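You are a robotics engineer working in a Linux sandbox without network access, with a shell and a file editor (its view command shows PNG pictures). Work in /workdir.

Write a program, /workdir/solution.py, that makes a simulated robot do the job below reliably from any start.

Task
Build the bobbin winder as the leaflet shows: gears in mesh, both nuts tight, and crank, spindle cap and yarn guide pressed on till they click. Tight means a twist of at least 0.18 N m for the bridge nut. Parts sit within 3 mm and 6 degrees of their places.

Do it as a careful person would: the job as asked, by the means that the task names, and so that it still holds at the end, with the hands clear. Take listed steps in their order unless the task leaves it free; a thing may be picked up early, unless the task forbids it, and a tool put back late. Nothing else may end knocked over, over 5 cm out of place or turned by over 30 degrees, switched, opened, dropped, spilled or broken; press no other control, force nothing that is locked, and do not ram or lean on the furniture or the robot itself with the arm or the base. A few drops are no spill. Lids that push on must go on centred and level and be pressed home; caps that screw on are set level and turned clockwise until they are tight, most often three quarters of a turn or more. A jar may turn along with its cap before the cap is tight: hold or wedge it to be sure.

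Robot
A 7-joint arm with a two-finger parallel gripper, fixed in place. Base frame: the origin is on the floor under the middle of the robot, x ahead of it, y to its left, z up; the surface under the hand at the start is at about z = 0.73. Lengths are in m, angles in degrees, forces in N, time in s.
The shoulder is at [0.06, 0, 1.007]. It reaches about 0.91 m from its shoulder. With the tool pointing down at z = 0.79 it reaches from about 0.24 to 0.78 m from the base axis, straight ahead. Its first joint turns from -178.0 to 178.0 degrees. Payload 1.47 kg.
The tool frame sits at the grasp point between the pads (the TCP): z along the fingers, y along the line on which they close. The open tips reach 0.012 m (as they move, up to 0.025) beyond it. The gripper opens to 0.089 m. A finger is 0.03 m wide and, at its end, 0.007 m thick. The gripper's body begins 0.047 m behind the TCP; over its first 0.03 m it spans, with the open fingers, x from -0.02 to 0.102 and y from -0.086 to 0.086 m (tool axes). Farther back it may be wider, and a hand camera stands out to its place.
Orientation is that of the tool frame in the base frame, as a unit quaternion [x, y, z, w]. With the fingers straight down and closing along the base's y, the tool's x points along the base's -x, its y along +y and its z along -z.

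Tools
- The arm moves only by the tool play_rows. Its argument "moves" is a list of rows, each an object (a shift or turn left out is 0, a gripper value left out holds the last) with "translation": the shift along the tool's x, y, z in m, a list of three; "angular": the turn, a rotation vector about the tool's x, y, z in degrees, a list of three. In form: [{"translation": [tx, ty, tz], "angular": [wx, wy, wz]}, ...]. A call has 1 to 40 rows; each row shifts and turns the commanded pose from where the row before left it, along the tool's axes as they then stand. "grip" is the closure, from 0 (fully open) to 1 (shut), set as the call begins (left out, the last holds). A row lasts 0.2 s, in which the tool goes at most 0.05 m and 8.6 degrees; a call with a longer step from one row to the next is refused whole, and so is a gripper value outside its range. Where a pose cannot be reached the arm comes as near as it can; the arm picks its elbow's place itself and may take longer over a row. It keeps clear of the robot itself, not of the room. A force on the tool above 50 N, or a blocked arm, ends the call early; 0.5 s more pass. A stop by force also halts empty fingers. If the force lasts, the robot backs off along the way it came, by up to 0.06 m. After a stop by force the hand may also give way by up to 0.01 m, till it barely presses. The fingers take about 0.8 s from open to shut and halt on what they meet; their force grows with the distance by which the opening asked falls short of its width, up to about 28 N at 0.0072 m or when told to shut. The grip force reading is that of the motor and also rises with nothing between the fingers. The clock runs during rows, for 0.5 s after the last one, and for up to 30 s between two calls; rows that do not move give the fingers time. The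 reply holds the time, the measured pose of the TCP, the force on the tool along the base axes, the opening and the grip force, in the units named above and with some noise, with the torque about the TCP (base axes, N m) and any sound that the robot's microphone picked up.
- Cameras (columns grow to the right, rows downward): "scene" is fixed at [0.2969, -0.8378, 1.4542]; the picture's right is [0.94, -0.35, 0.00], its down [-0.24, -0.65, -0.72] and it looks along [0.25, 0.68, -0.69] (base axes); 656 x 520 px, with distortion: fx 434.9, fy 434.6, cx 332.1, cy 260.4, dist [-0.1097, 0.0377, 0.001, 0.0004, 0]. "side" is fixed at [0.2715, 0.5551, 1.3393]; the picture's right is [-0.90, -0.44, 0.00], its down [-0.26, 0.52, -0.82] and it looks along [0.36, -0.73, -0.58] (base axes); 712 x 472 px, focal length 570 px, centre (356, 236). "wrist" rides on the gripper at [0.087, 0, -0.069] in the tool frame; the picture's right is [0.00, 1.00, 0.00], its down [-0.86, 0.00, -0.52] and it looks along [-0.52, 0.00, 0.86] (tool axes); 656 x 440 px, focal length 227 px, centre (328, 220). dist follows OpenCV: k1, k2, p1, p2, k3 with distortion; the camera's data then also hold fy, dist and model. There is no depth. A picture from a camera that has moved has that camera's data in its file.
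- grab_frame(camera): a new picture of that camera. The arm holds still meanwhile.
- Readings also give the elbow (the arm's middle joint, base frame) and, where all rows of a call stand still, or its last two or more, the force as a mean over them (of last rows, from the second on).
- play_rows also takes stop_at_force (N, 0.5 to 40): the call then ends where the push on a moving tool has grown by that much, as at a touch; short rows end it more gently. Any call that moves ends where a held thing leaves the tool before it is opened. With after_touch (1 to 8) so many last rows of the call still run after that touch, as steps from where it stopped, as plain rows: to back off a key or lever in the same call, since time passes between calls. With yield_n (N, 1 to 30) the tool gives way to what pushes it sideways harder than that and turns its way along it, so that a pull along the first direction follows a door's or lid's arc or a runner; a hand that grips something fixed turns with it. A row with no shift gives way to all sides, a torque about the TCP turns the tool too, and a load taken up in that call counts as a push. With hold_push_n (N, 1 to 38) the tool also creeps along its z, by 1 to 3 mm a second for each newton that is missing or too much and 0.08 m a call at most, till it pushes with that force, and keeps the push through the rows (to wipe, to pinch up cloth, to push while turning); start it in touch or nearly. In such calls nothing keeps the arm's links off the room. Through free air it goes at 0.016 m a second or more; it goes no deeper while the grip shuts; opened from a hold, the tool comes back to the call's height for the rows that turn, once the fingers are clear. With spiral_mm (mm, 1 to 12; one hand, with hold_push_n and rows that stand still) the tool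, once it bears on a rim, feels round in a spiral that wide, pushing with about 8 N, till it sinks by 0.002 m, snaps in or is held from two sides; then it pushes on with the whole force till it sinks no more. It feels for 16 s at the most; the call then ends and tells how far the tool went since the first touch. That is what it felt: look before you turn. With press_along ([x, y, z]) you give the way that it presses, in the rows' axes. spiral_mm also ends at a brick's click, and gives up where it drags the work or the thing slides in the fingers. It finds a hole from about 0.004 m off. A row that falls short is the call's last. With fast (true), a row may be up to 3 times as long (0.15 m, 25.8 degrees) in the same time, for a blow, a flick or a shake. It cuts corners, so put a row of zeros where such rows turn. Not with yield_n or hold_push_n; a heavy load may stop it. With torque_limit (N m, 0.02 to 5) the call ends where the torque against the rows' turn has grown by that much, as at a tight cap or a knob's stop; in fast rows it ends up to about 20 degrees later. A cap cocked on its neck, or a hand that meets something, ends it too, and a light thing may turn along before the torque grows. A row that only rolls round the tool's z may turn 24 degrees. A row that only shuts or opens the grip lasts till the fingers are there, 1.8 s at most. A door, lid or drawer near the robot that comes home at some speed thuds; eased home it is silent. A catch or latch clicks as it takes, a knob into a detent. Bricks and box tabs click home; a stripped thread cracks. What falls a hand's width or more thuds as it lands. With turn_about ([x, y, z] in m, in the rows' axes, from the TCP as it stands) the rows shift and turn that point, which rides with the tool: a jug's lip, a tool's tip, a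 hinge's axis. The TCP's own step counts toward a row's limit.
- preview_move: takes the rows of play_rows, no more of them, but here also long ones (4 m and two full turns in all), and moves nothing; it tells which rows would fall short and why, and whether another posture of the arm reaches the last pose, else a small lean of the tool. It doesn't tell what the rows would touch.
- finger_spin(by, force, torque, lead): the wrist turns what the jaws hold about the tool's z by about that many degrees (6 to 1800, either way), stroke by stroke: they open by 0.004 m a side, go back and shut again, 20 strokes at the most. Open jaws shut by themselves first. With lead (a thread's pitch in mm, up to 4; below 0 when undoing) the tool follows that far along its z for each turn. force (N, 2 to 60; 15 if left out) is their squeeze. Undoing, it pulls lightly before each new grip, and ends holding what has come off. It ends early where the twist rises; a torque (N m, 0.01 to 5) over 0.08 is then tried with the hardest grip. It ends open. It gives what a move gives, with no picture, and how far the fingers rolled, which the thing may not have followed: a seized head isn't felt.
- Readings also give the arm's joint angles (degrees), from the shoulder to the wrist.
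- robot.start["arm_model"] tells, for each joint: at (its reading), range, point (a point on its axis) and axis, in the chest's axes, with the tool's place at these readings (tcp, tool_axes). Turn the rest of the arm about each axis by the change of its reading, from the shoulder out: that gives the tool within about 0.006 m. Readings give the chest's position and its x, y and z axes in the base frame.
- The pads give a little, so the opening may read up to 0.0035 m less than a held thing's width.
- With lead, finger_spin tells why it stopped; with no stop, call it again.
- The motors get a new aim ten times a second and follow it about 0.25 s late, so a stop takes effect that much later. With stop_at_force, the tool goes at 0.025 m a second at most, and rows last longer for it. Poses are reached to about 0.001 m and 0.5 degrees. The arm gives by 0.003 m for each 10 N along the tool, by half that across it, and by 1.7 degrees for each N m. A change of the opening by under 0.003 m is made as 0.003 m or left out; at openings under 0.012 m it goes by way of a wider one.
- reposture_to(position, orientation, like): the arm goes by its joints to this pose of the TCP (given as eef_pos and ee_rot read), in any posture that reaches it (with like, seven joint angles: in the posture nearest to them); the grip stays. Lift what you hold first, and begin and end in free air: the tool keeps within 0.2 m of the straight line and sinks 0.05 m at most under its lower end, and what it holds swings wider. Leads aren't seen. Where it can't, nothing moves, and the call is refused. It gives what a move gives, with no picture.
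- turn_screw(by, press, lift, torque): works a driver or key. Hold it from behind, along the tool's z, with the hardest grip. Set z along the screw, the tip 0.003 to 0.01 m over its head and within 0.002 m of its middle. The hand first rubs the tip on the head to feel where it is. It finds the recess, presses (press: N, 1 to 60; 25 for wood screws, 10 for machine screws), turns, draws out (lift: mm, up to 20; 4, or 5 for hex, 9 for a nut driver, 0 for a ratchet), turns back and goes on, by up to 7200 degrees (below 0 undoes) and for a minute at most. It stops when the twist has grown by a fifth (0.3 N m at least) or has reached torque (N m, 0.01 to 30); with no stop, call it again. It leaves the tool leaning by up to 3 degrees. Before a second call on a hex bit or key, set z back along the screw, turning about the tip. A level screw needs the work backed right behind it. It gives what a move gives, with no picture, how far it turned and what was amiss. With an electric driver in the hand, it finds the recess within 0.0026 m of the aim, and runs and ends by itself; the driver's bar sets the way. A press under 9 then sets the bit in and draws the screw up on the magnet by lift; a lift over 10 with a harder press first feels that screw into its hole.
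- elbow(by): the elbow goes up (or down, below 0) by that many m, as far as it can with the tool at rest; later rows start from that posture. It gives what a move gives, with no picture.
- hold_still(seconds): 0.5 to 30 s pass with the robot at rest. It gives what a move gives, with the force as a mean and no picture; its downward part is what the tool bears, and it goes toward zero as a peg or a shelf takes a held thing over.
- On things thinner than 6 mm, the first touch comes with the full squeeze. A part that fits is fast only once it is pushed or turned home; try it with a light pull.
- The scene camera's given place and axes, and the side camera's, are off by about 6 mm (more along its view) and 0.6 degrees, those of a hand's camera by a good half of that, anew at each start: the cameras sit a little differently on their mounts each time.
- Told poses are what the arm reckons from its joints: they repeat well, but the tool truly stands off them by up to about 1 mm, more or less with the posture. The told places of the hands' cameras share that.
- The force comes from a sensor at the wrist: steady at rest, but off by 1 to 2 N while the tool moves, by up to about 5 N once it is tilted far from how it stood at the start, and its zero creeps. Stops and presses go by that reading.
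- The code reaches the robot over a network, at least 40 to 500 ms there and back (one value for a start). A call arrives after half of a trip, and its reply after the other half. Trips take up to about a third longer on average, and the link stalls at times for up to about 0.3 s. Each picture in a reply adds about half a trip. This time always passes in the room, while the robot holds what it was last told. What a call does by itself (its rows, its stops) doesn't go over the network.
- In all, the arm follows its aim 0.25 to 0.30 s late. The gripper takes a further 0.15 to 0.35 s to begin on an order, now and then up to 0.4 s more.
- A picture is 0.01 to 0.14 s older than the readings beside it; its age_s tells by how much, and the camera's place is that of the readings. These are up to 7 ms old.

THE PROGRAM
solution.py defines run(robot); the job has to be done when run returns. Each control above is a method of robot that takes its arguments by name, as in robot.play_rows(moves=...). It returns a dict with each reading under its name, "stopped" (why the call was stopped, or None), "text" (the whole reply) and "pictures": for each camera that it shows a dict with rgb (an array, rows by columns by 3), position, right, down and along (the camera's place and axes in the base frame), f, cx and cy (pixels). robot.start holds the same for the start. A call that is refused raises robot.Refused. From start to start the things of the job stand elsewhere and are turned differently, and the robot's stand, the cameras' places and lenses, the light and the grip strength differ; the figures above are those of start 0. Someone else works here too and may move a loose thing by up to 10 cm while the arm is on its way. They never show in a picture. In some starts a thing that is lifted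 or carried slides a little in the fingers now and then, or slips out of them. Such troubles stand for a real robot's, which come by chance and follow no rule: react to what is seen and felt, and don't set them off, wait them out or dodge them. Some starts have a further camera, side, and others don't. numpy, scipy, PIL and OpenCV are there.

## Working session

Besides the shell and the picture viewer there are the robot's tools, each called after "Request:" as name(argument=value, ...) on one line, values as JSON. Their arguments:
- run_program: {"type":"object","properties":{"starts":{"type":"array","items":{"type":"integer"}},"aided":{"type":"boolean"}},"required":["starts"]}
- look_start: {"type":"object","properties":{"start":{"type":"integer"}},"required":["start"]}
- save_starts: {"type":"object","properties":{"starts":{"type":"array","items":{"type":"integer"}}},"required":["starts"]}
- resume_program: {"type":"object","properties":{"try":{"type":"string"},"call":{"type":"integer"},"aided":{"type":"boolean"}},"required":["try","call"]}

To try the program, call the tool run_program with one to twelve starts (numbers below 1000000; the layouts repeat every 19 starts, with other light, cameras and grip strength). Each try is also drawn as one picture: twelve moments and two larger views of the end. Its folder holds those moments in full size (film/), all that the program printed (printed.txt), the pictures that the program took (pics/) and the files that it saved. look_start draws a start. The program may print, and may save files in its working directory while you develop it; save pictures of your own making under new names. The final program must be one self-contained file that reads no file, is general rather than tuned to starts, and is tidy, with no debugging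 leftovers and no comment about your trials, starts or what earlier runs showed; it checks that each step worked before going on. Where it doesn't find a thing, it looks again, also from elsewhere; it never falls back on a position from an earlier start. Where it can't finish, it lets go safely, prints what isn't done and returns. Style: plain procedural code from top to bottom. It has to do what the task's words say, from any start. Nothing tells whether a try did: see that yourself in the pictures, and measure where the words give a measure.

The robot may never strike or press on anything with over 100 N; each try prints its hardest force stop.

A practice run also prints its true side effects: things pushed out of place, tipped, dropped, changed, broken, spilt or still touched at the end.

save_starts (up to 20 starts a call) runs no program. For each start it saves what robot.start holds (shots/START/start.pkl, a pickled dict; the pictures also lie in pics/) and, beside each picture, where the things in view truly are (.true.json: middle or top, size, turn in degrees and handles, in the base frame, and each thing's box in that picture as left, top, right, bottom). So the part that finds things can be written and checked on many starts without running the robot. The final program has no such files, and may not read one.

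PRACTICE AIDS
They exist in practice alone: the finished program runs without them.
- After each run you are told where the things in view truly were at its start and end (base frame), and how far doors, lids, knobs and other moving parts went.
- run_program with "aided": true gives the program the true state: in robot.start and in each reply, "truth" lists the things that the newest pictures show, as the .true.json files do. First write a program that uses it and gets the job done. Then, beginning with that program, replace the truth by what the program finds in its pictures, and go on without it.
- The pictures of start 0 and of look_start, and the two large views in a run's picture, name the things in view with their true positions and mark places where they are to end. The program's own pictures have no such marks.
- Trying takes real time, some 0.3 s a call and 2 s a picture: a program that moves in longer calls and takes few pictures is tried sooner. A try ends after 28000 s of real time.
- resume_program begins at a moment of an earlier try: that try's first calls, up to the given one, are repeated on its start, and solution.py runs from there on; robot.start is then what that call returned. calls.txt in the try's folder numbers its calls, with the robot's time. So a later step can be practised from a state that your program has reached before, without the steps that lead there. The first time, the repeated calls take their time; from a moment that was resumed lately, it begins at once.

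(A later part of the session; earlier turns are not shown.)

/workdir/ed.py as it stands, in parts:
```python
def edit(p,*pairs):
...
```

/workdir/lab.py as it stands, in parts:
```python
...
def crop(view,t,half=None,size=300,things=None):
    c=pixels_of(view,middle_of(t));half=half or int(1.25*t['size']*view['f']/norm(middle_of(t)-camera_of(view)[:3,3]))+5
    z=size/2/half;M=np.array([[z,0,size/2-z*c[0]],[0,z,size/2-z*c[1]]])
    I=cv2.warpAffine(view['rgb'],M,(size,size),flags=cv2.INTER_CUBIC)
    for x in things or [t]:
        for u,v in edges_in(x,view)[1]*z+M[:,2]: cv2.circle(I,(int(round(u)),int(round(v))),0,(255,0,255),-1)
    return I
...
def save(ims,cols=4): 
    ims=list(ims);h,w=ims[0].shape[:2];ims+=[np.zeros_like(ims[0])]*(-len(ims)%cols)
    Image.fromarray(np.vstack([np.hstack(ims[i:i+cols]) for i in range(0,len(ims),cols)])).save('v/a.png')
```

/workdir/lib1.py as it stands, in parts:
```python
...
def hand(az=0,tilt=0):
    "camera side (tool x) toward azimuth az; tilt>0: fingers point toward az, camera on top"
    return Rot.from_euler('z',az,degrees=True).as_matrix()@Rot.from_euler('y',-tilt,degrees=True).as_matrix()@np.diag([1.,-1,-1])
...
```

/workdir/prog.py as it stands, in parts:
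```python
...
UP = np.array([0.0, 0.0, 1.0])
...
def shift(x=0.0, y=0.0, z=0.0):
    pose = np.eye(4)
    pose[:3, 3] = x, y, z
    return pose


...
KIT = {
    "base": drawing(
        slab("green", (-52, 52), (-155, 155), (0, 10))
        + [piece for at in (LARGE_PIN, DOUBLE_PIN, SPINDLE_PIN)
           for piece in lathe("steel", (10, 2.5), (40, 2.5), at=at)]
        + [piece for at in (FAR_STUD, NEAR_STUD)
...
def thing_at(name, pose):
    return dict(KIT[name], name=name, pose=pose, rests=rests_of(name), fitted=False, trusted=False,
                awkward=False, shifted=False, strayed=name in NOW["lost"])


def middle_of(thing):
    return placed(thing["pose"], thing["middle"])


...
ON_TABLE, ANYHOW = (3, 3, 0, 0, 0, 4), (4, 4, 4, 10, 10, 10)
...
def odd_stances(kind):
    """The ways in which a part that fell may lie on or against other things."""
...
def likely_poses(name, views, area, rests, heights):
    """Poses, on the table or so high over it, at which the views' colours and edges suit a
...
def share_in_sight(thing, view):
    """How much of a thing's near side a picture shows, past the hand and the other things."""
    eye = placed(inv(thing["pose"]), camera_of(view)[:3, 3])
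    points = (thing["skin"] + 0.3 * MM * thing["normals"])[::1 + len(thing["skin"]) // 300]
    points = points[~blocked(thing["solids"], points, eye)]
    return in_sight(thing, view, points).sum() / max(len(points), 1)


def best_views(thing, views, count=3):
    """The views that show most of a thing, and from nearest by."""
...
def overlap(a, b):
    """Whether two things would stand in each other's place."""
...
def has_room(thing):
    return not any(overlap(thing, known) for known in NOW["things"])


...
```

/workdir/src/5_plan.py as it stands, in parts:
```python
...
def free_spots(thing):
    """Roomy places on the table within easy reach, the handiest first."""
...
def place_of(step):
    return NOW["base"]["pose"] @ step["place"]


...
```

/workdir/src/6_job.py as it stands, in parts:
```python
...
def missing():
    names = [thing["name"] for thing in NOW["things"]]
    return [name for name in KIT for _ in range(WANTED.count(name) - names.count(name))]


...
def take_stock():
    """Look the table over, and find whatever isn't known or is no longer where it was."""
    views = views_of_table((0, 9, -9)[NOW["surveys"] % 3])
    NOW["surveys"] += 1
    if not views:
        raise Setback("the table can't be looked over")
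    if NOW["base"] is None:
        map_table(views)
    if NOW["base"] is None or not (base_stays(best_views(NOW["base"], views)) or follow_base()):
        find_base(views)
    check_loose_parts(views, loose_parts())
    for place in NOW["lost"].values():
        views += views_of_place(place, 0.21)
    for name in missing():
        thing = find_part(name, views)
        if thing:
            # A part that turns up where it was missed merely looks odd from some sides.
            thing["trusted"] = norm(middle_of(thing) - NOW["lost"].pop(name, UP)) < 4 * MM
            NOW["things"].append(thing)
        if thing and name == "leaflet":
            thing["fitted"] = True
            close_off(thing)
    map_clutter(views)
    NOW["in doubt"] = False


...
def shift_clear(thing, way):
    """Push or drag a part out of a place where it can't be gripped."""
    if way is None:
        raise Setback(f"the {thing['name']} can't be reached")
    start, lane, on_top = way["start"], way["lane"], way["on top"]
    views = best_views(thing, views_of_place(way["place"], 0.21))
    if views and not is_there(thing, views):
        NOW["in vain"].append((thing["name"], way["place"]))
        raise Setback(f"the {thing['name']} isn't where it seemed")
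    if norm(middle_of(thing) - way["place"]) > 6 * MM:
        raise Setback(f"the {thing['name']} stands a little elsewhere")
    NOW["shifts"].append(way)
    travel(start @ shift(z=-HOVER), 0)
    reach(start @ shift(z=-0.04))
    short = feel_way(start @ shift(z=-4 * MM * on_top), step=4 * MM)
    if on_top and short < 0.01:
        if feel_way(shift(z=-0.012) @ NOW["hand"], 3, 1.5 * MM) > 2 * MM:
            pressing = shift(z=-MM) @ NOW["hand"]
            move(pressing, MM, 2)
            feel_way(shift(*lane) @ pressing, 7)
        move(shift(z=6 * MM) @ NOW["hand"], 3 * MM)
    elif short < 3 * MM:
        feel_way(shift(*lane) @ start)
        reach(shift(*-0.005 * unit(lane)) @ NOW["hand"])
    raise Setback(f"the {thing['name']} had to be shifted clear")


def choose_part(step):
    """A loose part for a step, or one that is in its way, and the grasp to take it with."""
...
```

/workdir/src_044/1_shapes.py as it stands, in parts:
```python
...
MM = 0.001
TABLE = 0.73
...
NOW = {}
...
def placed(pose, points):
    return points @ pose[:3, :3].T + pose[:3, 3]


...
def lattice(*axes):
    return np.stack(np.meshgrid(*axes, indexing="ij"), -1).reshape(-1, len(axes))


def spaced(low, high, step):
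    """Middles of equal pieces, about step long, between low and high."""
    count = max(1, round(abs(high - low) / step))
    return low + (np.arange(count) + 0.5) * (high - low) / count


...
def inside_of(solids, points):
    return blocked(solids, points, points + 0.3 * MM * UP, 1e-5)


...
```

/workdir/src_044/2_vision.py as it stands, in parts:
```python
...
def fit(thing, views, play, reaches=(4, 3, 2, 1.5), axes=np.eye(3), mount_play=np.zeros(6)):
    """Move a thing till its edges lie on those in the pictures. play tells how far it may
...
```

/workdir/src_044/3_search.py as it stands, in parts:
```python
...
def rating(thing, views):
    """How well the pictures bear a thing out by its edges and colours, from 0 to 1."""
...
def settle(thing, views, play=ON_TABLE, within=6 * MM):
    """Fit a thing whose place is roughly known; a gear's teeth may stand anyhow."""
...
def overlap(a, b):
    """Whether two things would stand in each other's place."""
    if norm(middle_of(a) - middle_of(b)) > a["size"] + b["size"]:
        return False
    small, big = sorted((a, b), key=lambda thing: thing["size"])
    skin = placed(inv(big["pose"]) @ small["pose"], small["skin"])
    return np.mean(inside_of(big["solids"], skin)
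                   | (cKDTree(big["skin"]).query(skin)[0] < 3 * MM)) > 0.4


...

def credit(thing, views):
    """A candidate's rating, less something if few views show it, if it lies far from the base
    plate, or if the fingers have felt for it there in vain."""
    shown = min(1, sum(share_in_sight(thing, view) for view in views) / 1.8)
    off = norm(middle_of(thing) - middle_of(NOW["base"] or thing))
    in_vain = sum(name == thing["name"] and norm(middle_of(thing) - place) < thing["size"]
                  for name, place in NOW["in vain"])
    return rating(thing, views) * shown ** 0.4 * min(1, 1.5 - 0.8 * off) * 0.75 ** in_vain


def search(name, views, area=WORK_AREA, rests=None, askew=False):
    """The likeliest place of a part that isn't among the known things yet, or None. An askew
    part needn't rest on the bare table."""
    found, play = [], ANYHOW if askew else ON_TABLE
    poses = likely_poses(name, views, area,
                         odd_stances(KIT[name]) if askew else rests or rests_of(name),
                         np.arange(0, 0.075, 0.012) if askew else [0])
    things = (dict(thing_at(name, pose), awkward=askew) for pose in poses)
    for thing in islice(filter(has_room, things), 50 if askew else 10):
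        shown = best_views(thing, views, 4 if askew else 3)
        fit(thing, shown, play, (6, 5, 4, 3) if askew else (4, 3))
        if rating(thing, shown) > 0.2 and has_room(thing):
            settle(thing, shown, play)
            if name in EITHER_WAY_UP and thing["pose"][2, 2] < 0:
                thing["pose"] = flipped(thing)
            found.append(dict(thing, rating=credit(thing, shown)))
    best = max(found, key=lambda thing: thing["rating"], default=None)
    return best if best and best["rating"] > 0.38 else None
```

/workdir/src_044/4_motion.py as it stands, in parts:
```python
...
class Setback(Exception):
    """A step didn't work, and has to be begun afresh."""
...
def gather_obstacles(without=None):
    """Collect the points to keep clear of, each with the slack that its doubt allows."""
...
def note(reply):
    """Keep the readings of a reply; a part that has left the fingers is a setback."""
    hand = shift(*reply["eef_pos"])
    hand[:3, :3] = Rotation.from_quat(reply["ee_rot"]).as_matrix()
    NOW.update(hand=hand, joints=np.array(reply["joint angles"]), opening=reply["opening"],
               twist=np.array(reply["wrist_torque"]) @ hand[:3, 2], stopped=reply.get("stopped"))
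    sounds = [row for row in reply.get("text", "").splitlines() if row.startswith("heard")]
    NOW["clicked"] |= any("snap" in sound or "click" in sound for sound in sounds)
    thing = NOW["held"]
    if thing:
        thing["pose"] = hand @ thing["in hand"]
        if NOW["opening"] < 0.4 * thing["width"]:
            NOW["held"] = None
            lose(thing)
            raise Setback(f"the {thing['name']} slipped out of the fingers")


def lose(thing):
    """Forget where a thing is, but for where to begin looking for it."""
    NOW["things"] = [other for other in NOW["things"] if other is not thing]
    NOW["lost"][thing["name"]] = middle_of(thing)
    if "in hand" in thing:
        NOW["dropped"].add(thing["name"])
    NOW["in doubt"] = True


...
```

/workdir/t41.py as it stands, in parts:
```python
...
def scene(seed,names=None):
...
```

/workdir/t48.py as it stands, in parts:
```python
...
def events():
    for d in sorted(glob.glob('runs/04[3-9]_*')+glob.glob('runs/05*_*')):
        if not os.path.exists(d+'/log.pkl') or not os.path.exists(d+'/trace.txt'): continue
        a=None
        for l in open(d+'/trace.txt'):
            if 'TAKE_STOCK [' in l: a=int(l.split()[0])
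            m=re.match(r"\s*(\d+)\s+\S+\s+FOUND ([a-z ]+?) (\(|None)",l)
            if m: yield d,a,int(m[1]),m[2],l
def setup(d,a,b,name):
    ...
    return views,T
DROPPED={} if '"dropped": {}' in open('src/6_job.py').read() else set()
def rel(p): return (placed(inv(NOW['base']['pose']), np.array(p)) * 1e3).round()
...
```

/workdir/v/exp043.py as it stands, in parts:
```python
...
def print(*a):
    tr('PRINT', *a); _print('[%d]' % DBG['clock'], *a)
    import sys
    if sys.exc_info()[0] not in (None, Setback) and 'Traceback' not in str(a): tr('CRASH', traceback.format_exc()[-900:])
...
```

```bash
cd /workdir && head -22 src/1_shapes.py && python - <<'E'
from ed import edit
edit('src/3_search.py', '''    """Whether two things would stand in each other's place."""
''', '''    """Whether two things would stand in each other's place; an askew one may lie on the other."""
''', '''    skin = placed(inv(big["pose"]) @ small["pose"], small["skin"])
''', '''    skin = placed(inv(big["pose"]) @ small["pose"],
                  small["skin"] - 3 * MM * small["awkward"] * small["normals"])
''', '''def credit(thing, views):
    """A candidate's rating, less something if few views show it, if it lies far from the base
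    plate, or if the fingers have felt for it there in vain."""
''', '''def sunk_share(thing):
    """The share of a thing's skin that would lie within the table or other things."""
    skin = placed(thing["pose"], thing["skin"] - 1.5 * MM * thing["normals"])
    return np.mean(np.any([skin[:, 2] < TABLE] + [
        inside_of(other["solids"], placed(inv(other["pose"]), skin)) for other in NOW["things"]], 0))


def credit(thing, views):
    """A candidate's rating, less something if few views show it, if it lies far from the base
    plate or partly within something, or if it has been sought there in vain."""
''', '''    return rating(thing, views) * shown ** 0.4 * min(1, 1.5 - 0.8 * off) * 0.75 ** in_vain
''', '''    sunk = sunk_share(thing) if thing["awkward"] else 0
    return (rating(thing, views) * shown ** 0.4 * min(1, 1.5 - 0.8 * off) * (1 - 0.5 * sunk)
            * 0.75 ** in_vain)
''')
E
export OMP_NUM_THREADS=1 OPENBLAS_NUM_THREADS=1; cat /tmp/a0.txt /tmp/a1.txt | sort -n > /tmp/old48.txt; L=$(awk '{t=$NF; sub("s","",t); if (t+0>=3) print $1}' /tmp/old48.txt | paste -sd,); echo $L > /tmp/L; (timeout 570 python t48.py 0 2 $L > /tmp/a0.txt 2>&1 & timeout 570 python t48.py 1 2 $L > /tmp/a1.txt 2>&1; wait); cat /tmp/a0.txt /tmp/a1.txt | sort -n | sed 's/array//g; s/  */ /g' | cut -c1-150
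```

```text
"""Build the bobbin winder with the arm, by wrist camera and by touch.

Poses are 4 x 4 matrices. Lengths are in metres, save for the drawings of
the parts, which are in millimetres. Angles are in degrees.
"""
from itertools import islice, product

import cv2
import numpy as np
from numpy.linalg import inv, norm
from scipy import ndimage
from scipy.spatial import cKDTree
from scipy.spatial.transform import Rotation

MM = 0.001
TABLE = 0.73
UP = np.array([0.0, 0.0, 1.0])

# The robot, its last readings and what it has seen so far.
NOW = {}


0 043_start114 403 drive_collar ERR 2 ('0.83', True, ([-40., -15., 21.]), 152) TRUE (([-38., -16., 22.]), 28) 9s
1 043_start114 457 drive_collar ERR 2 ('0.88', True, ([-49., -18., 15.]), 179) TRUE (([-47., -20., 16.]), 0) 10s
3 043_start114 642 spindle_cap ERR 4 ('0.66', True, ([ 27., -135., 31.]), 8) TRUE (([ 28., -136., 35.]), 0) 8s
6 043_start114 879 yarn_guide ERR 2 ('0.59', True, ([ -4., -112., 38.]), 39) TRUE (([ -2., -113., 37.]), 40) 13s
7 043_start114 930 yarn_guide ERR 2 ('0.56', True, ([ -4., -112., 38.]), 39) TRUE (([ -2., -113., 37.]), 40) 12s
8 043_start114 972 yarn_guide ERR 2 ('0.59', True, ([ -4., -112., 38.]), 39) TRUE (([ -2., -113., 37.]), 40) 12s
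9 043_start114 1013 yarn_guide ERR 2 ('0.57', True, ([ -4., -112., 38.]), 39) TRUE (([ -2., -113., 37.]), 40) 12s
10 043_start114 1054 yarn_guide ERR 2 ('0.61', True, ([ -4., -112., 38.]), 39) TRUE (([ -2., -113., 37.]), 40) 12s
11 043_start114 1095 yarn_guide ERR 2 ('0.58', True, ([ -4., -112., 37.]), 39) TRUE (([ -2., -113., 37.]), 40) 12s
12 043_start114 1136 yarn_guide ERR 2 ('0.62', True, ([ -4., -112., 38.]), 39) TRUE (([ -2., -113., 37.]), 40) 12s
13 043_start114 1178 yarn_guide ERR 2 ('0.58', True, ([ -4., -112., 38.]), 39) TRUE (([ -2., -113., 37.]), 40) 12s
16 043_start118 458 drive_collar ERR 0 ('0.77', True, ([ 41., -87., 25.]), 90) TRUE (([ 41., -87., 25.]), 90) 9s
21 043_start118 933 yarn_guide ERR 1 ('0.67', True, ([ 4., -143., 19.]), 90) TRUE (([ 4., -143., 18.]), 88) 11s
24 043_start120 351 nut ERR 1 ('0.83', True, ([-10., -8., 63.]), 7) TRUE (([-9., -8., 64.]), 0) 9s
26 043_start120 508 crank ERR 0 ('0.58', False, ([-149., -264., 11.]), 90) TRUE (([-149., -264., 11.]), 90) 16s
27 043_start120 621 drive_collar ERR 826 ('0.41', False, ([-94., 651., 15.]), 90) TRUE (([-218., 303., -724.]), 180) 3s
29 043_start120 693 drive_collar ERR -1 None TRUE (([-218., 303., -724.]), 180) 3s
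32 043_start120 790 drive_collar ERR -1 None TRUE (([-218., 303., -724.]), 180) 4s
35 043_start120 887 drive_collar ERR -1 None TRUE (([-218., 303., -724.]), 180) 3s
38 043_start122 373 nut ERR 4 ('0.54', False, ([-130., 365., 13.]), 90) TRUE (([-131., 362., 13.]), 90) 9s
39 043_start122 471 nut ERR 1 ('0.78', False, ([185., -7., 6.]), 0) TRUE (([184., -7., 6.]), 0) 10s
40 043_start122 642 drive_collar ERR 0 ('0.84', True, ([ -22., -166., 11.]), 156) TRUE (([ -22., -166., 11.]), 25) 8s
42 043_start122 1050 tension_weight ERR 1 ('0.65', False, ([-240., -425., 12.]), 90) TRUE (([-240., -424., 12.]), 90) 3s
47 043_start125 521 nut ERR 1 ('0.77', True, ([-45., -79., 16.]), 178) TRUE (([-45., -78., 16.]), 180) 9s
48 043_start125 576 nut ERR 6 ('0.67', False, ([-59., -72., 6.]), 0) TRUE (([-60., -72., 12.]), 145) 10s
52 043_start125 1099 yarn_guide ERR 1 ('0.82', True, ([-30., -94., 44.]), 0) TRUE (([-30., -94., 43.]), 0) 13s
54 043_start125 1252 tension_weight ERR 0 ('0.59', False, ([65., 22., 12.]), 90) TRUE (([65., 22., 12.]), 90) 11s
56 043_start125 1364 tension_weight ERR 0 ('0.50', False, ([-157., 197., 12.]), 90) TRUE (([-157., 197., 12.]), 90) 6s
59 043_start125 1529 tension_weight ERR 0 ('0.59', False, ([-224., 165., 9.]), 180) TRUE (([-224., 165., 9.]), 0) 6s
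60 043_start159 242 nut ERR 1 ('0.88', True, ([ 38., 130., 15.]), 6) TRUE (([ 38., 129., 16.]), 0) 8s
62 043_start159 382 nut ERR 1 ('0.88', True, ([ 5., -140., 15.]), 3) TRUE (([ 5., -139., 16.]), 0) 7s
65 043_start159 647 drive_collar ERR 2 ('0.81', True, ([ 33., -97., 15.]), 178) TRUE (([ 33., -97., 16.]), 0) 8s
66 043_start159 701 drive_collar ERR 1 ('0.83', True, ([ 61., -93., 11.]), 27) TRUE (([ 60., -93., 12.]), 27) 9s
67 043_start159 752 drive_collar ERR 1 ('0.83', True, ([ 60., -93., 11.]), 23) TRUE (([ 60., -93., 12.]), 27) 8s
73 043_start159 1289 tension_weight ERR 1 ('0.73', True, ([ 39., -110., 20.]), 4) TRUE (([ 39., -110., 19.]), 0) 9s
75 043_start160 255 nut ERR 1 ('0.85', True, ([38., 74., 37.]), 10) TRUE (([38., 75., 38.]), 1) 9s
79 043_start160 679 spindle_cap ERR 2 ('0.69', True, ([ -11., -105., 23.]), 93) TRUE (([ -10., -105., 21.]), 90) 9s
80 043_start160 735 spindle_cap ERR 1 ('0.69', True, ([ -14., -104., 22.]), 94) TRUE (([ -14., -104., 21.]), 90) 9s
81 043_start160 793 spindle_cap ERR 2 ('0.71', True, ([ -16., -102., 23.]), 94) TRUE (([ -16., -102., 21.]), 90) 9s
82 043_start160 850 spindle_cap ERR 1 ('0.72', True, ([ -12., -109., 20.]), 93) TRUE (([ -12., -109., 21.]), 90) 9s
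83 043_start160 905 spindle_cap ERR 0 ('0.86', True, ([ 0., -102., 20.]), 164) TRUE (([ -0., -102., 20.]), 160) 9s
84 043_start160 960 spindle_cap ERR 1 ('0.79', True, ([ -2., -101., 20.]), 159) TRUE (([ -1., -102., 20.]), 161) 9s
85 043_start160 1014 spindle_cap ERR 1 ('0.84', True, ([ -1., -102., 19.]), 159) TRUE (([ -0., -102., 20.]), 159) 9s
86 043_start160 1068 spindle_cap ERR 0 ('0.85', True, ([ -1., -102., 20.]), 163) TRUE (([ -0., -102., 20.]), 161) 9s
88 044_start115 395 drive_collar ERR 1 ('0.73', True, ([ -48., -103., 24.]), 90) TRUE (([ -49., -103., 25.]), 90) 9s
90 044_start115 625 tension_disc ERR 139 ('0.51', True, ([-25., 10., 29.]), 46) TRUE (([ 0., -126., 14.]), 0) 5s
91 044_start115 688 tension_disc ERR 1 ('0.82', True, ([ 1., -125., 13.]), 2) TRUE (([ 0., -126., 14.]), 0) 8s
92 044_start115 754 tension_disc ERR 6 ('0.84', False, ([ -4., -166., 4.]), 0) TRUE (([ -5., -167., 10.]), 23) 7s
93 044_start115 855 yarn_guide ERR 2 ('0.73', False, ([ 175., -111., 8.]), 89) TRUE (([ 173., -112., 8.]), 89) 11s
94 044_start115 987 tension_weight ERR 2 ('0.59', True, ([ 3., -139., 20.]), 90) TRUE (([ 3., -139., 22.]), 90) 9s
95 044_start115 1052 tension_weight ERR 2 ('0.63', True, ([ 11., -142., 21.]), 95) TRUE (([ 10., -143., 22.]), 90) 9s
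97 044_start116 234 nut ERR 0 ('0.79', False, ([201., 230., 6.]), 0) TRUE (([201., 229., 6.]), 0) 9s
98 044_start116 335 nut ERR 3 ('0.59', True, ([ 17., -117., 21.]), 77) TRUE (([ 16., -115., 22.]), 59) 6s
101 044_start116 716 tension_disc ERR 1 ('0.87', True, ([ 24., -135., 29.]), 5) TRUE (([ 24., -136., 30.]), 0) 7s
103 044_start116 908 tension_weight ERR 1 ('0.58', False, ([159., 36., 12.]), 90) TRUE (([159., 35., 12.]), 90) 9s
107 044_start121 472 nut ERR 1 ('0.82', True, ([ 4., 93., 63.]), 9) TRUE (([ 4., 94., 64.]), 0) 9s
109 044_start121 613 nut ERR 1 ('0.81', True, ([ -15., -153., 15.]), 177) TRUE (([ -16., -152., 16.]), 180) 8s
110 044_start121 698 nut ERR 5 ('0.69', False, ([ -10., -168., 6.]), 0) TRUE (([ -10., -168., 11.]), 155) 8s
117 044_start121 1368 spindle_cap ERR 3 ('0.59', False, ([191., 120., 9.]), 0) TRUE (([190., 120., 11.]), 106) 3s
118 044_start121 1514 tension_disc ERR 3 ('0.77', True, ([-43., -93., 12.]), 9) TRUE (([-43., -93., 15.]), 180) 6s
119 044_start121 1579 tension_disc ERR 1 ('0.78', False, ([-71., -96., 4.]), 0) TRUE (([-69., -96., 5.]), 180) 7s
120 044_start121 1632 tension_disc ERR 1 ('0.82', False, ([-71., -96., 4.]), 0) TRUE (([-69., -96., 5.]), 180) 8s
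124 044_start123 452 nut ERR 0 ('0.90', True, ([ 27., -122., 32.]), 2) TRUE (([ 27., -122., 32.]), 0) 8s
127 044_start123 840 yarn_guide ERR 2 ('0.63', True, ([ 10., -126., 19.]), 94) TRUE (([ 9., -125., 18.]), 89) 11s
129 044_start123 1012 tension_weight ERR 1 ('0.70', False, ([175., 46., 9.]), 180) TRUE (([175., 46., 9.]), 180) 3s
132 044_start124 298 nut ERR 0 ('0.56', False, ([ 62., 360., 13.]), 90) TRUE (([ 62., 360., 13.]), 90) 9s
133 044_start124 388 nut ERR 3 ('0.59', True, ([-147., 296., 10.]), 88) TRUE (([-147., 297., 13.]), 90) 6s
135 044_start124 507 nut ERR 1 ('0.88', True, ([ 27., -127., 31.]), 5) TRUE (([ 27., -127., 32.]), 0) 8s
137 044_start124 683 crank ERR 3 ('0.62', True, ([ 84., -13., 7.]), 158) TRUE (([ 84., -12., 10.]), 154) 22s
138 044_start124 747 crank ERR 0 ('0.60', False, ([117., -9., 11.]), 90) TRUE (([117., -8., 11.]), 90) 21s
139 044_start124 879 drive_collar ERR 2 ('0.81', True, ([ 2., -139., 14.]), 178) TRUE (([ 2., -138., 16.]), 0) 8s
142 044_start124 1174 tension_disc ERR -1 None TRUE (([ 0., -131., 14.]), 0) 5s
143 044_start124 1239 tension_disc ERR 1 ('0.81', True, ([ 0., -132., 14.]), 0) TRUE (([ 0., -131., 14.]), 0) 6s
144 044_start124 1304 tension_disc ERR -1 None TRUE (([ -1., -131., 14.]), 0) 5s
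145 044_start124 1368 tension_disc ERR 0 ('0.79', True, ([ -1., -132., 14.]), 3) TRUE (([ -1., -131., 14.]), 0) 8s
146 044_start124 1434 tension_disc ERR 2 ('0.70', True, ([ -8., -106., 12.]), 5) TRUE (([ -8., -106., 14.]), 0) 6s
147 044_start124 1499 tension_disc ERR 2 ('0.76', True, ([ 33., -103., 13.]), 8) TRUE (([ 32., -102., 14.]), 0) 6s
148 044_start124 1564 tension_disc ERR 1 ('0.83', True, ([ 33., -103., 13.]), 1) TRUE (([ 32., -102., 14.]), 0) 8s
149 044_start124 1630 tension_disc ERR 6 ('0.84', False, ([ 61., -99., 4.]), 0) TRUE (([ 61., -99., 10.]), 26) 8s
151 044_start124 1788 yarn_guide ERR 1 ('0.74', True, ([-39., -90., 18.]), 92) TRUE (([-38., -90., 18.]), 90) 12s
```

```bash
cd /workdir && cat > t50.py <<'E'
from t48 import *
import lab
E=list(events())
for i in map(int,sys.argv[1].split(',')):
    d,a,b,name,l=E[i];views,T=setup(d,a,b,name);c=np.array(T[-1]['centre'])
    area=NOW['lost'][name][:2]+np.array([[-.15],[.15]])
    P=list(islice(likely_poses(name,views,area,odd_stances(KIT[name]),np.arange(0,.075,.012)),6))
    print(i,[t['name'] for t in NOW['things'] if t['fitted']])
    for p in P:
        t=dict(thing_at(name,p),awkward=True);r0=has_room(t);shown=best_views(t,views,4);m0=rel(middle_of(t))
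        fit(t,shown,ANYHOW,(6,5,4,3));print('  ',m0,r0,[v['n'] for v in shown],[round(share_in_sight(t,v),2) for v in shown],rel(middle_of(t)),'%.2f'%rating(t,shown),has_room(t),[o['name'] for o in NOW['things'] if overlap(t,o)])
E
export OMP_NUM_THREADS=1 OPENBLAS_NUM_THREADS=1; python t50.py 90,142,143; cat src/2_vision.py
```

```text
90 ['base', 'leaflet', 'bridge', 'large gear', 'double gear', 'spindle gear', 'crank', 'bobbin', 'spacer', 'spacer', 'nut', 'nut', 'spindle cap', 'drive collar']
   [   0. -125.   14.] False [619, 625, 616, 622] [np.float64(0.78), np.float64(0.84), np.float64(0.86), np.float64(0.84)] [   1. -125.   11.] 0.91 False ['base']
   [   0. -125.   17.] True [625, 616, 619, 622] [np.float64(0.81), np.float64(0.85), np.float64(0.8), np.float64(0.78)] [   1. -126.   11.] 0.90 False ['base']
   [   0. -125.   16.] True [625, 616, 619, 622] [np.float64(0.8), np.float64(0.82), np.float64(0.79), np.float64(0.78)] [   1. -126.   11.] 0.91 False ['base']
   [   0. -125.   14.] False [619, 625, 616, 622] [np.float64(0.8), np.float64(0.83), np.float64(0.86), np.float64(0.83)] [   1. -126.   11.] 0.91 False ['base']
   [   0. -125.   22.] True [619, 625, 616, 622] [np.float64(0.8), np.float64(0.83), np.float64(0.87), np.float64(0.83)] [   1. -126.   11.] 0.91 False ['base']
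   [   0. -125.   10.] False [616, 622, 619, 625] [np.float64(0.87), np.float64(0.83), np.float64(0.79), np.float64(0.82)] [   1. -126.   11.] 0.91 False ['base']
142 ['base', 'leaflet', 'bridge', 'large gear', 'spindle gear', 'spacer', 'spacer', 'nut', 'spindle cap', 'double gear', 'nut', 'crank', 'drive collar', 'bobbin']
   [ -28. -260.   16.] False [1168, 1153, 1171, 1144] [np.float64(0.8), np.float64(0.81), np.float64(0.8), np.float64(0.89)] [ -28. -257.   17.] 0.46 False ['yarn guide']
   [ -28. -260.   14.] False [1168, 1171, 1153, 1174] [np.float64(0.92), np.float64(0.93), np.float64(0.92), np.float64(0.88)] [ -27. -256.   21.] 0.49 False ['yarn guide']
   [ -28. -260.   16.] False [1153, 1168, 1171, 1144] [np.float64(0.84), np.float64(0.81), np.float64(0.81), np.float64(0.87)] [ -28. -257.   17.] 0.46 False ['yarn guide']
   [  -1. -131.   14.] False [1168, 1174, 1165, 1171] [np.float64(0.8), np.float64(0.86), np.float64(0.88), np.float64(0.82)] [   0. -132.   11.] 0.89 False ['base']
   [   2. -131.   16.] True [1165, 1174, 1171, 1168] [np.float64(0.9), np.float64(0.9), np.float64(0.83), np.float64(0.87)] [   0. -132.   11.] 0.90 False ['base']
   [  -1. -134.   14.] False [1168, 1165, 1174, 1171] [np.float64(0.8), np.float64(0.89), np.float64(0.84), np.float64(0.82)] [   0. -132.   11.] 0.89 False ['base']
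143 ['base', 'leaflet', 'bridge', 'large gear', 'spindle gear', 'spacer', 'spacer', 'nut', 'spindle cap', 'double gear', 'nut', 'crank', 'drive collar', 'bobbin']
   [-161. -204.   14.] False [1236, 1239, 1230, 1233] [np.float64(0.9), np.float64(0.82), np.float64(0.83), np.float64(0.78)] [-162. -205.   16.] 0.64 False ['yarn guide']
   [-152. -189.   16.] False [1236, 1239, 1212, 1230] [np.float64(0.73), np.float64(0.83), np.float64(0.77), np.float64(0.86)] [-152. -189.   13.] 0.57 False ['yarn guide']
   [-152. -189.   14.] False [1239, 1236, 1233, 1230] [np.float64(0.75), np.float64(0.67), np.float64(0.76), np.float64(0.61)] [-154. -187.    9.] 0.61 False ['yarn guide']
   [-152. -189.   14.] False [1239, 1236, 1230, 1212] [np.float64(0.76), np.float64(0.64), np.float64(0.72), np.float64(0.69)] [-152. -188.   11.] 0.56 False ['yarn guide']
   [   1. -132.   16.] True [1230, 1233, 1236, 1218] [np.float64(1.0), np.float64(1.0), np.float64(0.92), np.float64(0.94)] [   0. -132.   14.] 0.77 True []
   [-152. -189.   16.] False [1236, 1239, 1230, 1233] [np.float64(0.71), np.float64(0.74), np.float64(0.68), np.float64(0.7)] [-154. -187.   10.] 0.59 False ['yarn guide']
# ---------------------------------------------------------------- pictures

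def prepared(picture, hand, opening):
    """A wrist picture with the hand's pose, its gradients and its log colours."""
    smooth = cv2.GaussianBlur(picture["rgb"].astype(np.float32), (0, 0), 0.6)
    red, green, blue = np.log(smooth + 8).transpose(2, 0, 1)
    return dict(hand=hand, opening=opening, f=picture["f"],
                centre=np.array([picture["cx"], picture["cy"]]) - 0.5,
                across=cv2.Scharr(smooth, -1, 1, 0) / 32, down=cv2.Scharr(smooth, -1, 0, 1) / 32,
                tones=np.dstack([(red + green + blue) / 3, red - green + 0.42 * (blue - green),
                                 blue - green]))


def learn_mount(picture):
    """Where the camera is said to sit on the hand."""
    camera = np.eye(4)
    camera[:3] = np.array([picture[key] for key in ("right", "down", "along", "position")]).T
    NOW["mount"] = inv(NOW["hand"]) @ camera


def camera_of(view):
    return view["hand"] @ NOW["mount"]


def pixels_of(view, points):
    local = placed(inv(camera_of(view)), points)
    return local[..., :2] / np.maximum(local[..., 2:], 1e-3) * view["f"] + view["centre"]


def sampled(image, pixels):
    """The image read at these pixels; 0 outside it."""
    flat = pixels.reshape(-1, 2).clip(-9, 9999).astype(np.float32)
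    grid = np.vstack([flat, np.zeros((512 - len(flat) % 512, 2), np.float32)])
    values = cv2.remap(image, grid.reshape(-1, 512, 2), None, cv2.INTER_LINEAR)
    return values.reshape(len(grid), -1)[:len(flat)].reshape(pixels.shape[:-1] + image.shape[2:])


def blot_out(image, view, points):
    outline = pixels_of(view, points).clip(-9999, 9999).round().astype(np.int32)
    cv2.fillConvexPoly(image, cv2.convexHull(outline), 0)


def free_of_hand(view):
    """1 where the picture shows something else than the hand."""
    if view.get("masked with") is not NOW["mount"]:
        free = np.zeros(view["tones"].shape[:2], np.float32)
        free[3:-3, 3:-3] = 1
        boxes = hand_boxes(view["opening"])[:9] + MM * np.array([-1, 1] * 3)
        for corners in corners_of(boxes):
            blot_out(free, view, placed(view["hand"], corners))
        view["free"], view["masked with"] = free, NOW["mount"]
    return view["free"]


def unexplained(view, margin):
    """1 where the picture shows neither the hand nor a known thing."""
    free = np.ones(view["tones"].shape[:2], np.float32)
    for thing in NOW["things"]:
        for solid in thing["solids"]:
            blot_out(free, view, placed(thing["pose"], solid["outline"]))
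    return cv2.erode(free, np.ones((2 * margin + 1,) * 2)) * free_of_hand(view)


def in_sight(thing, view, points):
    """Which points of a thing the camera sees, past the hand and all known things."""
    eye = camera_of(view)[:3, 3]
    world = placed(thing["pose"], points)
    seen = sampled(free_of_hand(view), pixels_of(view, world)) > 0.9
    way = middle_of(thing) - eye
    for other in [thing] + [other for other in NOW["things"] if other is not thing]:
        off = middle_of(other) - eye
        near = norm(off - way * np.clip(off @ way / (way @ way), 0, 1))
        if near < other["size"] + thing["size"] and seen.any():
            back = inv(other["pose"])
            seen[seen] = ~blocked(other["solids"], placed(back, world[seen]), placed(back, eye))
    return seen


def edges_in(thing, view):
    """The visible edge points of a thing, their pixels and their normals in the picture."""
    eye = placed(inv(thing["pose"]), camera_of(view)[:3, 3])
    edges = [(thing["rim"], thing["tangents"])]
    for cone in [solid for solid in thing["solids"] if solid["form"] == "cone"]:
        off, z, r = eye[:2] - cone["at"], cone["z"], cone["r"]
        cosine = (r[0] + (r[1] - r[0]) * (eye[2] - z[0]) / (z[1] - z[0])) / max(norm(off), MM)
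        for side in (-1, 1) if abs(cosine) < 0.95 else ():
            angle = np.arctan2(off[1], off[0]) + side * np.arccos(cosine)
            ends = np.c_[cone["at"] + r[:, None] * [np.cos(angle), np.sin(angle)], z]
            edges.append(line(*ends, min(thing["spacing"] * 0.6, 2 * MM)))
    points, tangents = [np.concatenate(column) for column in zip(*edges)]
    seen = in_sight(thing, view, points)
    points, ahead = [placed(thing["pose"], p[seen]) for p in (points, points + 1e-4 * tangents)]
    pixels = pixels_of(view, points)
    along = unit(pixels_of(view, ahead) - pixels)
    return points, pixels, np.c_[-along[:, 1], along[:, 0]]


def nearest_edges(view, pixels, normals, reach):
    """How far along each normal the picture has an edge, and how clear it is (0 to 1)."""
    offsets = np.arange(-reach - 1, reach + 1.01, 0.5)
    spots = pixels[:, None] + offsets[:, None] * normals[:, None]
    across, down = sampled(view["across"], spots), sampled(view["down"], spots)
    nx, ny = normals.T[:, :, None, None]
    slope = norm(across * nx + down * ny, axis=2)
    askew = norm(across * ny - down * nx, axis=2)
    inner = slope[:, 2:-2]
    peak = (inner >= slope[:, 1:-3]) & (inner >= slope[:, 3:-1])
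    best = np.argmax(inner * peak * np.exp(-0.5 * (offsets[2:-2] / reach) ** 2), 1)
    rows = np.arange(len(pixels))
    before, top, after = [slope[rows, best + k] for k in (0, 2, 4)]
    fine = np.clip(0.5 * (before - after) / np.minimum(before - 2 * top + after, -1e-3), -0.5, 0.5)
    clear = peak[rows, best] * top ** 2 / (top ** 2 + 64 + 2 * askew[rows, best + 2] ** 2)
    return offsets[best + 2] + fine, clear


def edge_strength(view, pixels, normals):
    """How plain an edge the picture has at these pixels, across these normals (0 to 1)."""
    slope = norm(sampled(view["across"], pixels) * normals[:, :1]
                 + sampled(view["down"], pixels) * normals[:, 1:], axis=-1)
    return slope / (slope + 15)


def fit(thing, views, play, reaches=(4, 3, 2, 1.5), axes=np.eye(3), mount_play=np.zeros(6)):
    """Move a thing till its edges lie on those in the pictures. play tells how far it may
    be off along the axes (mm) and about them (degrees); mount_play, the same for the camera."""
    spread = np.r_[play, mount_play] * np.tile(np.repeat([MM, np.radians(1)], 3), 2)
    moved = np.zeros(12)
    for reach in reaches:
        pivot, rows, misses, weights = middle_of(thing), [], [], []
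        for view in views:
            points, pixels, normals = edges_in(thing, view)
            if len(points) < 12:
                continue
            miss, clear = nearest_edges(view, pixels, normals, reach)
            camera = camera_of(view)
            local = placed(inv(camera), points)
            inward = -(normals * local[:, :2]).sum(1) / local[:, 2]
            pull = np.c_[normals, inward] * view["f"] / local[:, 2:]
            push = pull @ camera[:3, :3].T
            rows.append(np.c_[push @ axes, np.cross(points - pivot, push) @ axes,
                              -pull, -np.cross(local, pull)] * spread)
            misses.append(miss)
            weights.append(clear * min(1, 80 / len(points)) / 0.5 ** 2)
        if not rows:
            return
        rows, misses, weights = [np.concatenate(column) for column in (rows, misses, weights)]
        step = np.zeros(12)
        for scale in (1, 0.5, 0.33, 0.33):
            trust = weights / (1 + ((misses - rows @ step) / (scale * reach)) ** 2)
            step = np.linalg.solve((rows.T * trust) @ rows + np.eye(12),
                                   (rows.T * trust) @ misses - moved)
        moved += step
        step = step * spread
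        thing["pose"] = (shift(*axes @ step[:3]) @ turned_about(pivot, spin(axes @ step[3:6]))
                         @ thing["pose"])
        if np.any(mount_play):
            NOW["mount"] = NOW["mount"] @ shift(*step[6:9]) @ spin(step[9:])
```

```bash
cd /workdir && cat > t51.py <<'E'
from t48 import *
import lab
E=list(events());ims=[]
for i in (90,146,118):
    d,a,b,name,l=E[i];views,T=setup(d,a,b,name);c=np.array(T[-1]['centre']);print(T[-1])
    t=dict(thing_at(name,shift(*c-.0045*UP)),awkward=True);shown=best_views(t,views,4)
    for v in shown[:2]: ims+= [crop(v,t,size=330,half=30,things=[dict(t,pose=shift(z=1)@t['pose'])]),crop(v,t,size=330,half=30)]
save(ims,4)
E
python t51.py
```

```text
{'name': 'tension disc', 'centre': [0.614, -0.165, 0.744], 'size': [0.032, 0.032, 0.009], 'yaw': 16.0, 'tilt': 0, 'foot_top_z': [0.74, 0.749]}
{'name': 'tension disc', 'centre': [0.605, -0.146, 0.744], 'size': [0.032, 0.032, 0.009], 'yaw': 31.0, 'tilt': 0, 'foot_top_z': [0.74, 0.749]}
{'name': 'tension disc', 'centre': [0.52, -0.033, 0.745], 'size': [0.032, 0.032, 0.009], 'yaw': -11.0, 'tilt': 180, 'foot_top_z': [0.74, 0.749]}
```

View /workdir/v/a.png

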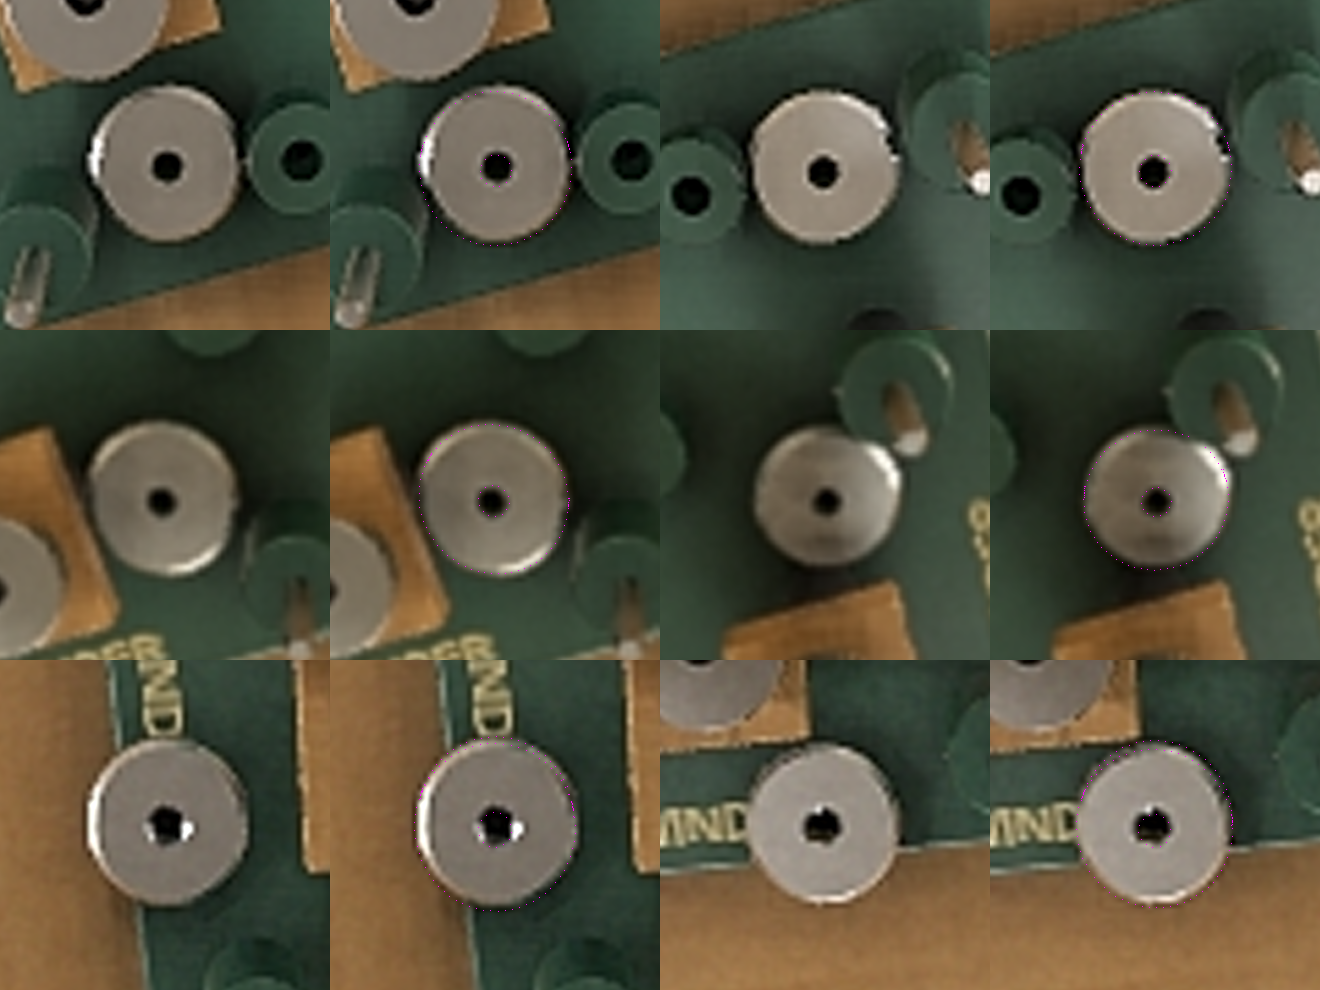

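```bash
cd /workdir && python - <<'E'
from ed import edit
edit('src/3_search.py', '''def credit(thing, views):
''', '''def lifted_out(thing):
    """Edges tell height poorly: an askew thing, raised out of what it seems to have sunk into."""
    if not thing["awkward"]:
        return thing
    higher = [dict(thing, pose=shift(z=rise * MM) @ thing["pose"]) for rise in range(6)]
    return min(higher, key=lambda other: sunk_share(other) + 15 * other["pose"][2, 3])


def credit(thing, views):
''', '''        if rating(thing, shown) > 0.2 and has_room(thing):
            settle(thing, shown, play)
''', '''        if rating(thing, shown) > 0.2 and has_room(lifted_out(thing)):
            settle(thing, shown, play)
            thing = lifted_out(thing)
''')
edit('src/1_shapes.py', '''from itertools import islice, product
''', '''import time
from itertools import islice, product
''')
edit('src/4_motion.py', '''    NOW.update(hand=hand, joints=np.array(reply["joint angles"]), opening=reply["opening"],
               twist=np.array(reply["wrist_torque"]) @ hand[:3, 2], stopped=reply.get("stopped"))
''', '''    NOW.update(hand=hand, joints=np.array(reply["joint angles"]), opening=reply["opening"],
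               twist=np.array(reply["wrist_torque"]) @ hand[:3, 2], stopped=reply.get("stopped"))
''', '''    """Forget where a thing is, but for where to begin looking for it."""
''', '''    """Forget where a thing is, but for where to begin looking for it. After a doubtful find,
    that is still the place where it went missing."""
''', '''    NOW["lost"][thing["name"]] = middle_of(thing)
    if "in hand" in thing:
        NOW["dropped"].add(thing["name"])
''', '''    NOW["lost"][thing["name"]] = thing.get("missed at", middle_of(thing))
    if "in hand" in thing:
        NOW["lost"][thing["name"]] = middle_of(thing)
        NOW["dropped"].add(thing["name"])
''')
edit('src/6_job.py', '''        if thing:
            # A part that turns up where it was missed merely looks odd from some sides.
            thing["trusted"] = norm(middle_of(thing) - NOW["lost"].pop(name, UP)) < 4 * MM
            NOW["things"].append(thing)
''', '''        if thing and name in NOW["lost"]:
            missed_at = NOW["lost"].pop(name)
            # A part that turns up where it was missed merely looks odd from some sides.
            thing["trusted"] = norm(middle_of(thing) - missed_at) < 4 * MM
            if thing["rating"] < 0.6:
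                thing["missed at"] = missed_at
        if thing:
            NOW["things"].append(thing)
''', '''    if way is None:
        raise Setback(f"the {thing['name']} can't be reached")
''', '''    if way is None:
        NOW["in vain"].append((thing["name"], middle_of(thing)))
        raise Setback(f"the {thing['name']} can't be reached")
''')
E
cat > t52.py <<'E'
# worst-case planning times: part out of reach / at the edge of reach / seat blocked
import lab,t41,cProfile,pstats
from lab import *
mode,seed=sys.argv[1],int(sys.argv[2])
s,k,st,t,p=t41.scene(seed,sys.argv[3:]);NOW['in vain']=[]
if mode[0]=='r':
    r=float(mode[1:]);t['pose']=shift(*(NOW['shoulder'][:2]+r*np.array([.62,.785])),TABLE)@t['rests'][0];t['awkward']=False
if mode=='block':
    NOW['clutter']=np.vstack([NOW['clutter'],place_of(st)[:3,3]+lattice(spaced(-.03,.03,.004),spaced(-.03,.03,.004),[.03,.04])])
    gather_obstacles(t);t['pose']=shift(*free_spots(t)[0])@t['rests'][0]
t0=time.process_time()
try: o,g=choose_part(st);r='grasp' if o is t else 'other'
except Setback as err: r=str(err)
print(mode,seed,st['name'],r,'%.0fs'%(time.process_time()-t0),flush=True)
E
export OMP_NUM_THREADS=1 OPENBLAS_NUM_THREADS=1; (timeout 200 python t48.py 0 1 90,142,144,91,143,118,119,146,147,47,3,7,8,94,98,133 | sed 's/array//g; s/  */ /g' | cut -c1-150 > /tmp/a0.txt 2>&1 & (for m in r1.0 r0.8; do timeout 90 python t52.py $m 1 nut || echo "$m timeout"; done > /tmp/a1.txt 2>&1); wait); cat /tmp/a0.txt /tmp/a1.txt
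```

```text
3 043_start114 642 spindle_cap ERR 2 ('0.73', True, ([ 27., -135., 34.]), 8) TRUE (([ 28., -136., 35.]), 0) 10s
7 043_start114 930 yarn_guide ERR 2 ('0.56', True, ([ -4., -112., 38.]), 39) TRUE (([ -2., -113., 37.]), 40) 15s
8 043_start114 972 yarn_guide ERR 2 ('0.59', True, ([ -4., -112., 38.]), 39) TRUE (([ -2., -113., 37.]), 40) 15s
47 043_start125 521 nut ERR 2 ('0.79', True, ([-44., -79., 15.]), 8) TRUE (([-45., -78., 16.]), 180) 11s
90 044_start115 625 tension_disc ERR 1 ('0.83', True, ([ 1., -126., 15.]), 5) TRUE (([ 0., -126., 14.]), 0) 9s
91 044_start115 688 tension_disc ERR 1 ('0.80', True, ([ 1., -125., 14.]), 2) TRUE (([ 0., -126., 14.]), 0) 11s
94 044_start115 987 tension_weight ERR 1 ('0.61', True, ([ 3., -139., 21.]), 90) TRUE (([ 3., -139., 22.]), 90) 11s
98 044_start116 335 nut ERR 2 ('0.59', True, ([ 17., -117., 22.]), 77) TRUE (([ 16., -115., 22.]), 59) 8s
118 044_start121 1514 tension_disc ERR 1 ('0.83', True, ([-43., -93., 14.]), 6) TRUE (([-43., -93., 15.]), 180) 10s
119 044_start121 1579 tension_disc ERR 1 ('0.78', False, ([-71., -96., 4.]), 0) TRUE (([-69., -96., 5.]), 180) 10s
133 044_start124 388 nut ERR 2 ('0.60', True, ([-147., 296., 11.]), 88) TRUE (([-147., 297., 13.]), 90) 8s
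142 044_start124 1174 tension_disc ERR 1 ('0.86', True, ([ 0., -132., 14.]), 1) TRUE (([ 0., -131., 14.]), 0) 9s
143 044_start124 1239 tension_disc ERR 1 ('0.81', True, ([ 0., -132., 14.]), 0) TRUE (([ 0., -131., 14.]), 0) 9s
144 044_start124 1304 tension_disc ERR 1 ('0.84', True, ([ -1., -132., 14.]), 1) TRUE (([ -1., -131., 14.]), 0) 9s
146 044_start124 1434 tension_disc ERR 1 ('0.83', True, ([ -8., -106., 15.]), 4) TRUE (([ -8., -106., 14.]), 0) 10s
147 044_start124 1499 tension_disc ERR 1 ('0.86', True, ([ 33., -103., 14.]), 2) TRUE (([ 32., -102., 14.]), 0) 10s
r1.0 timeout
r0.8 timeout
```

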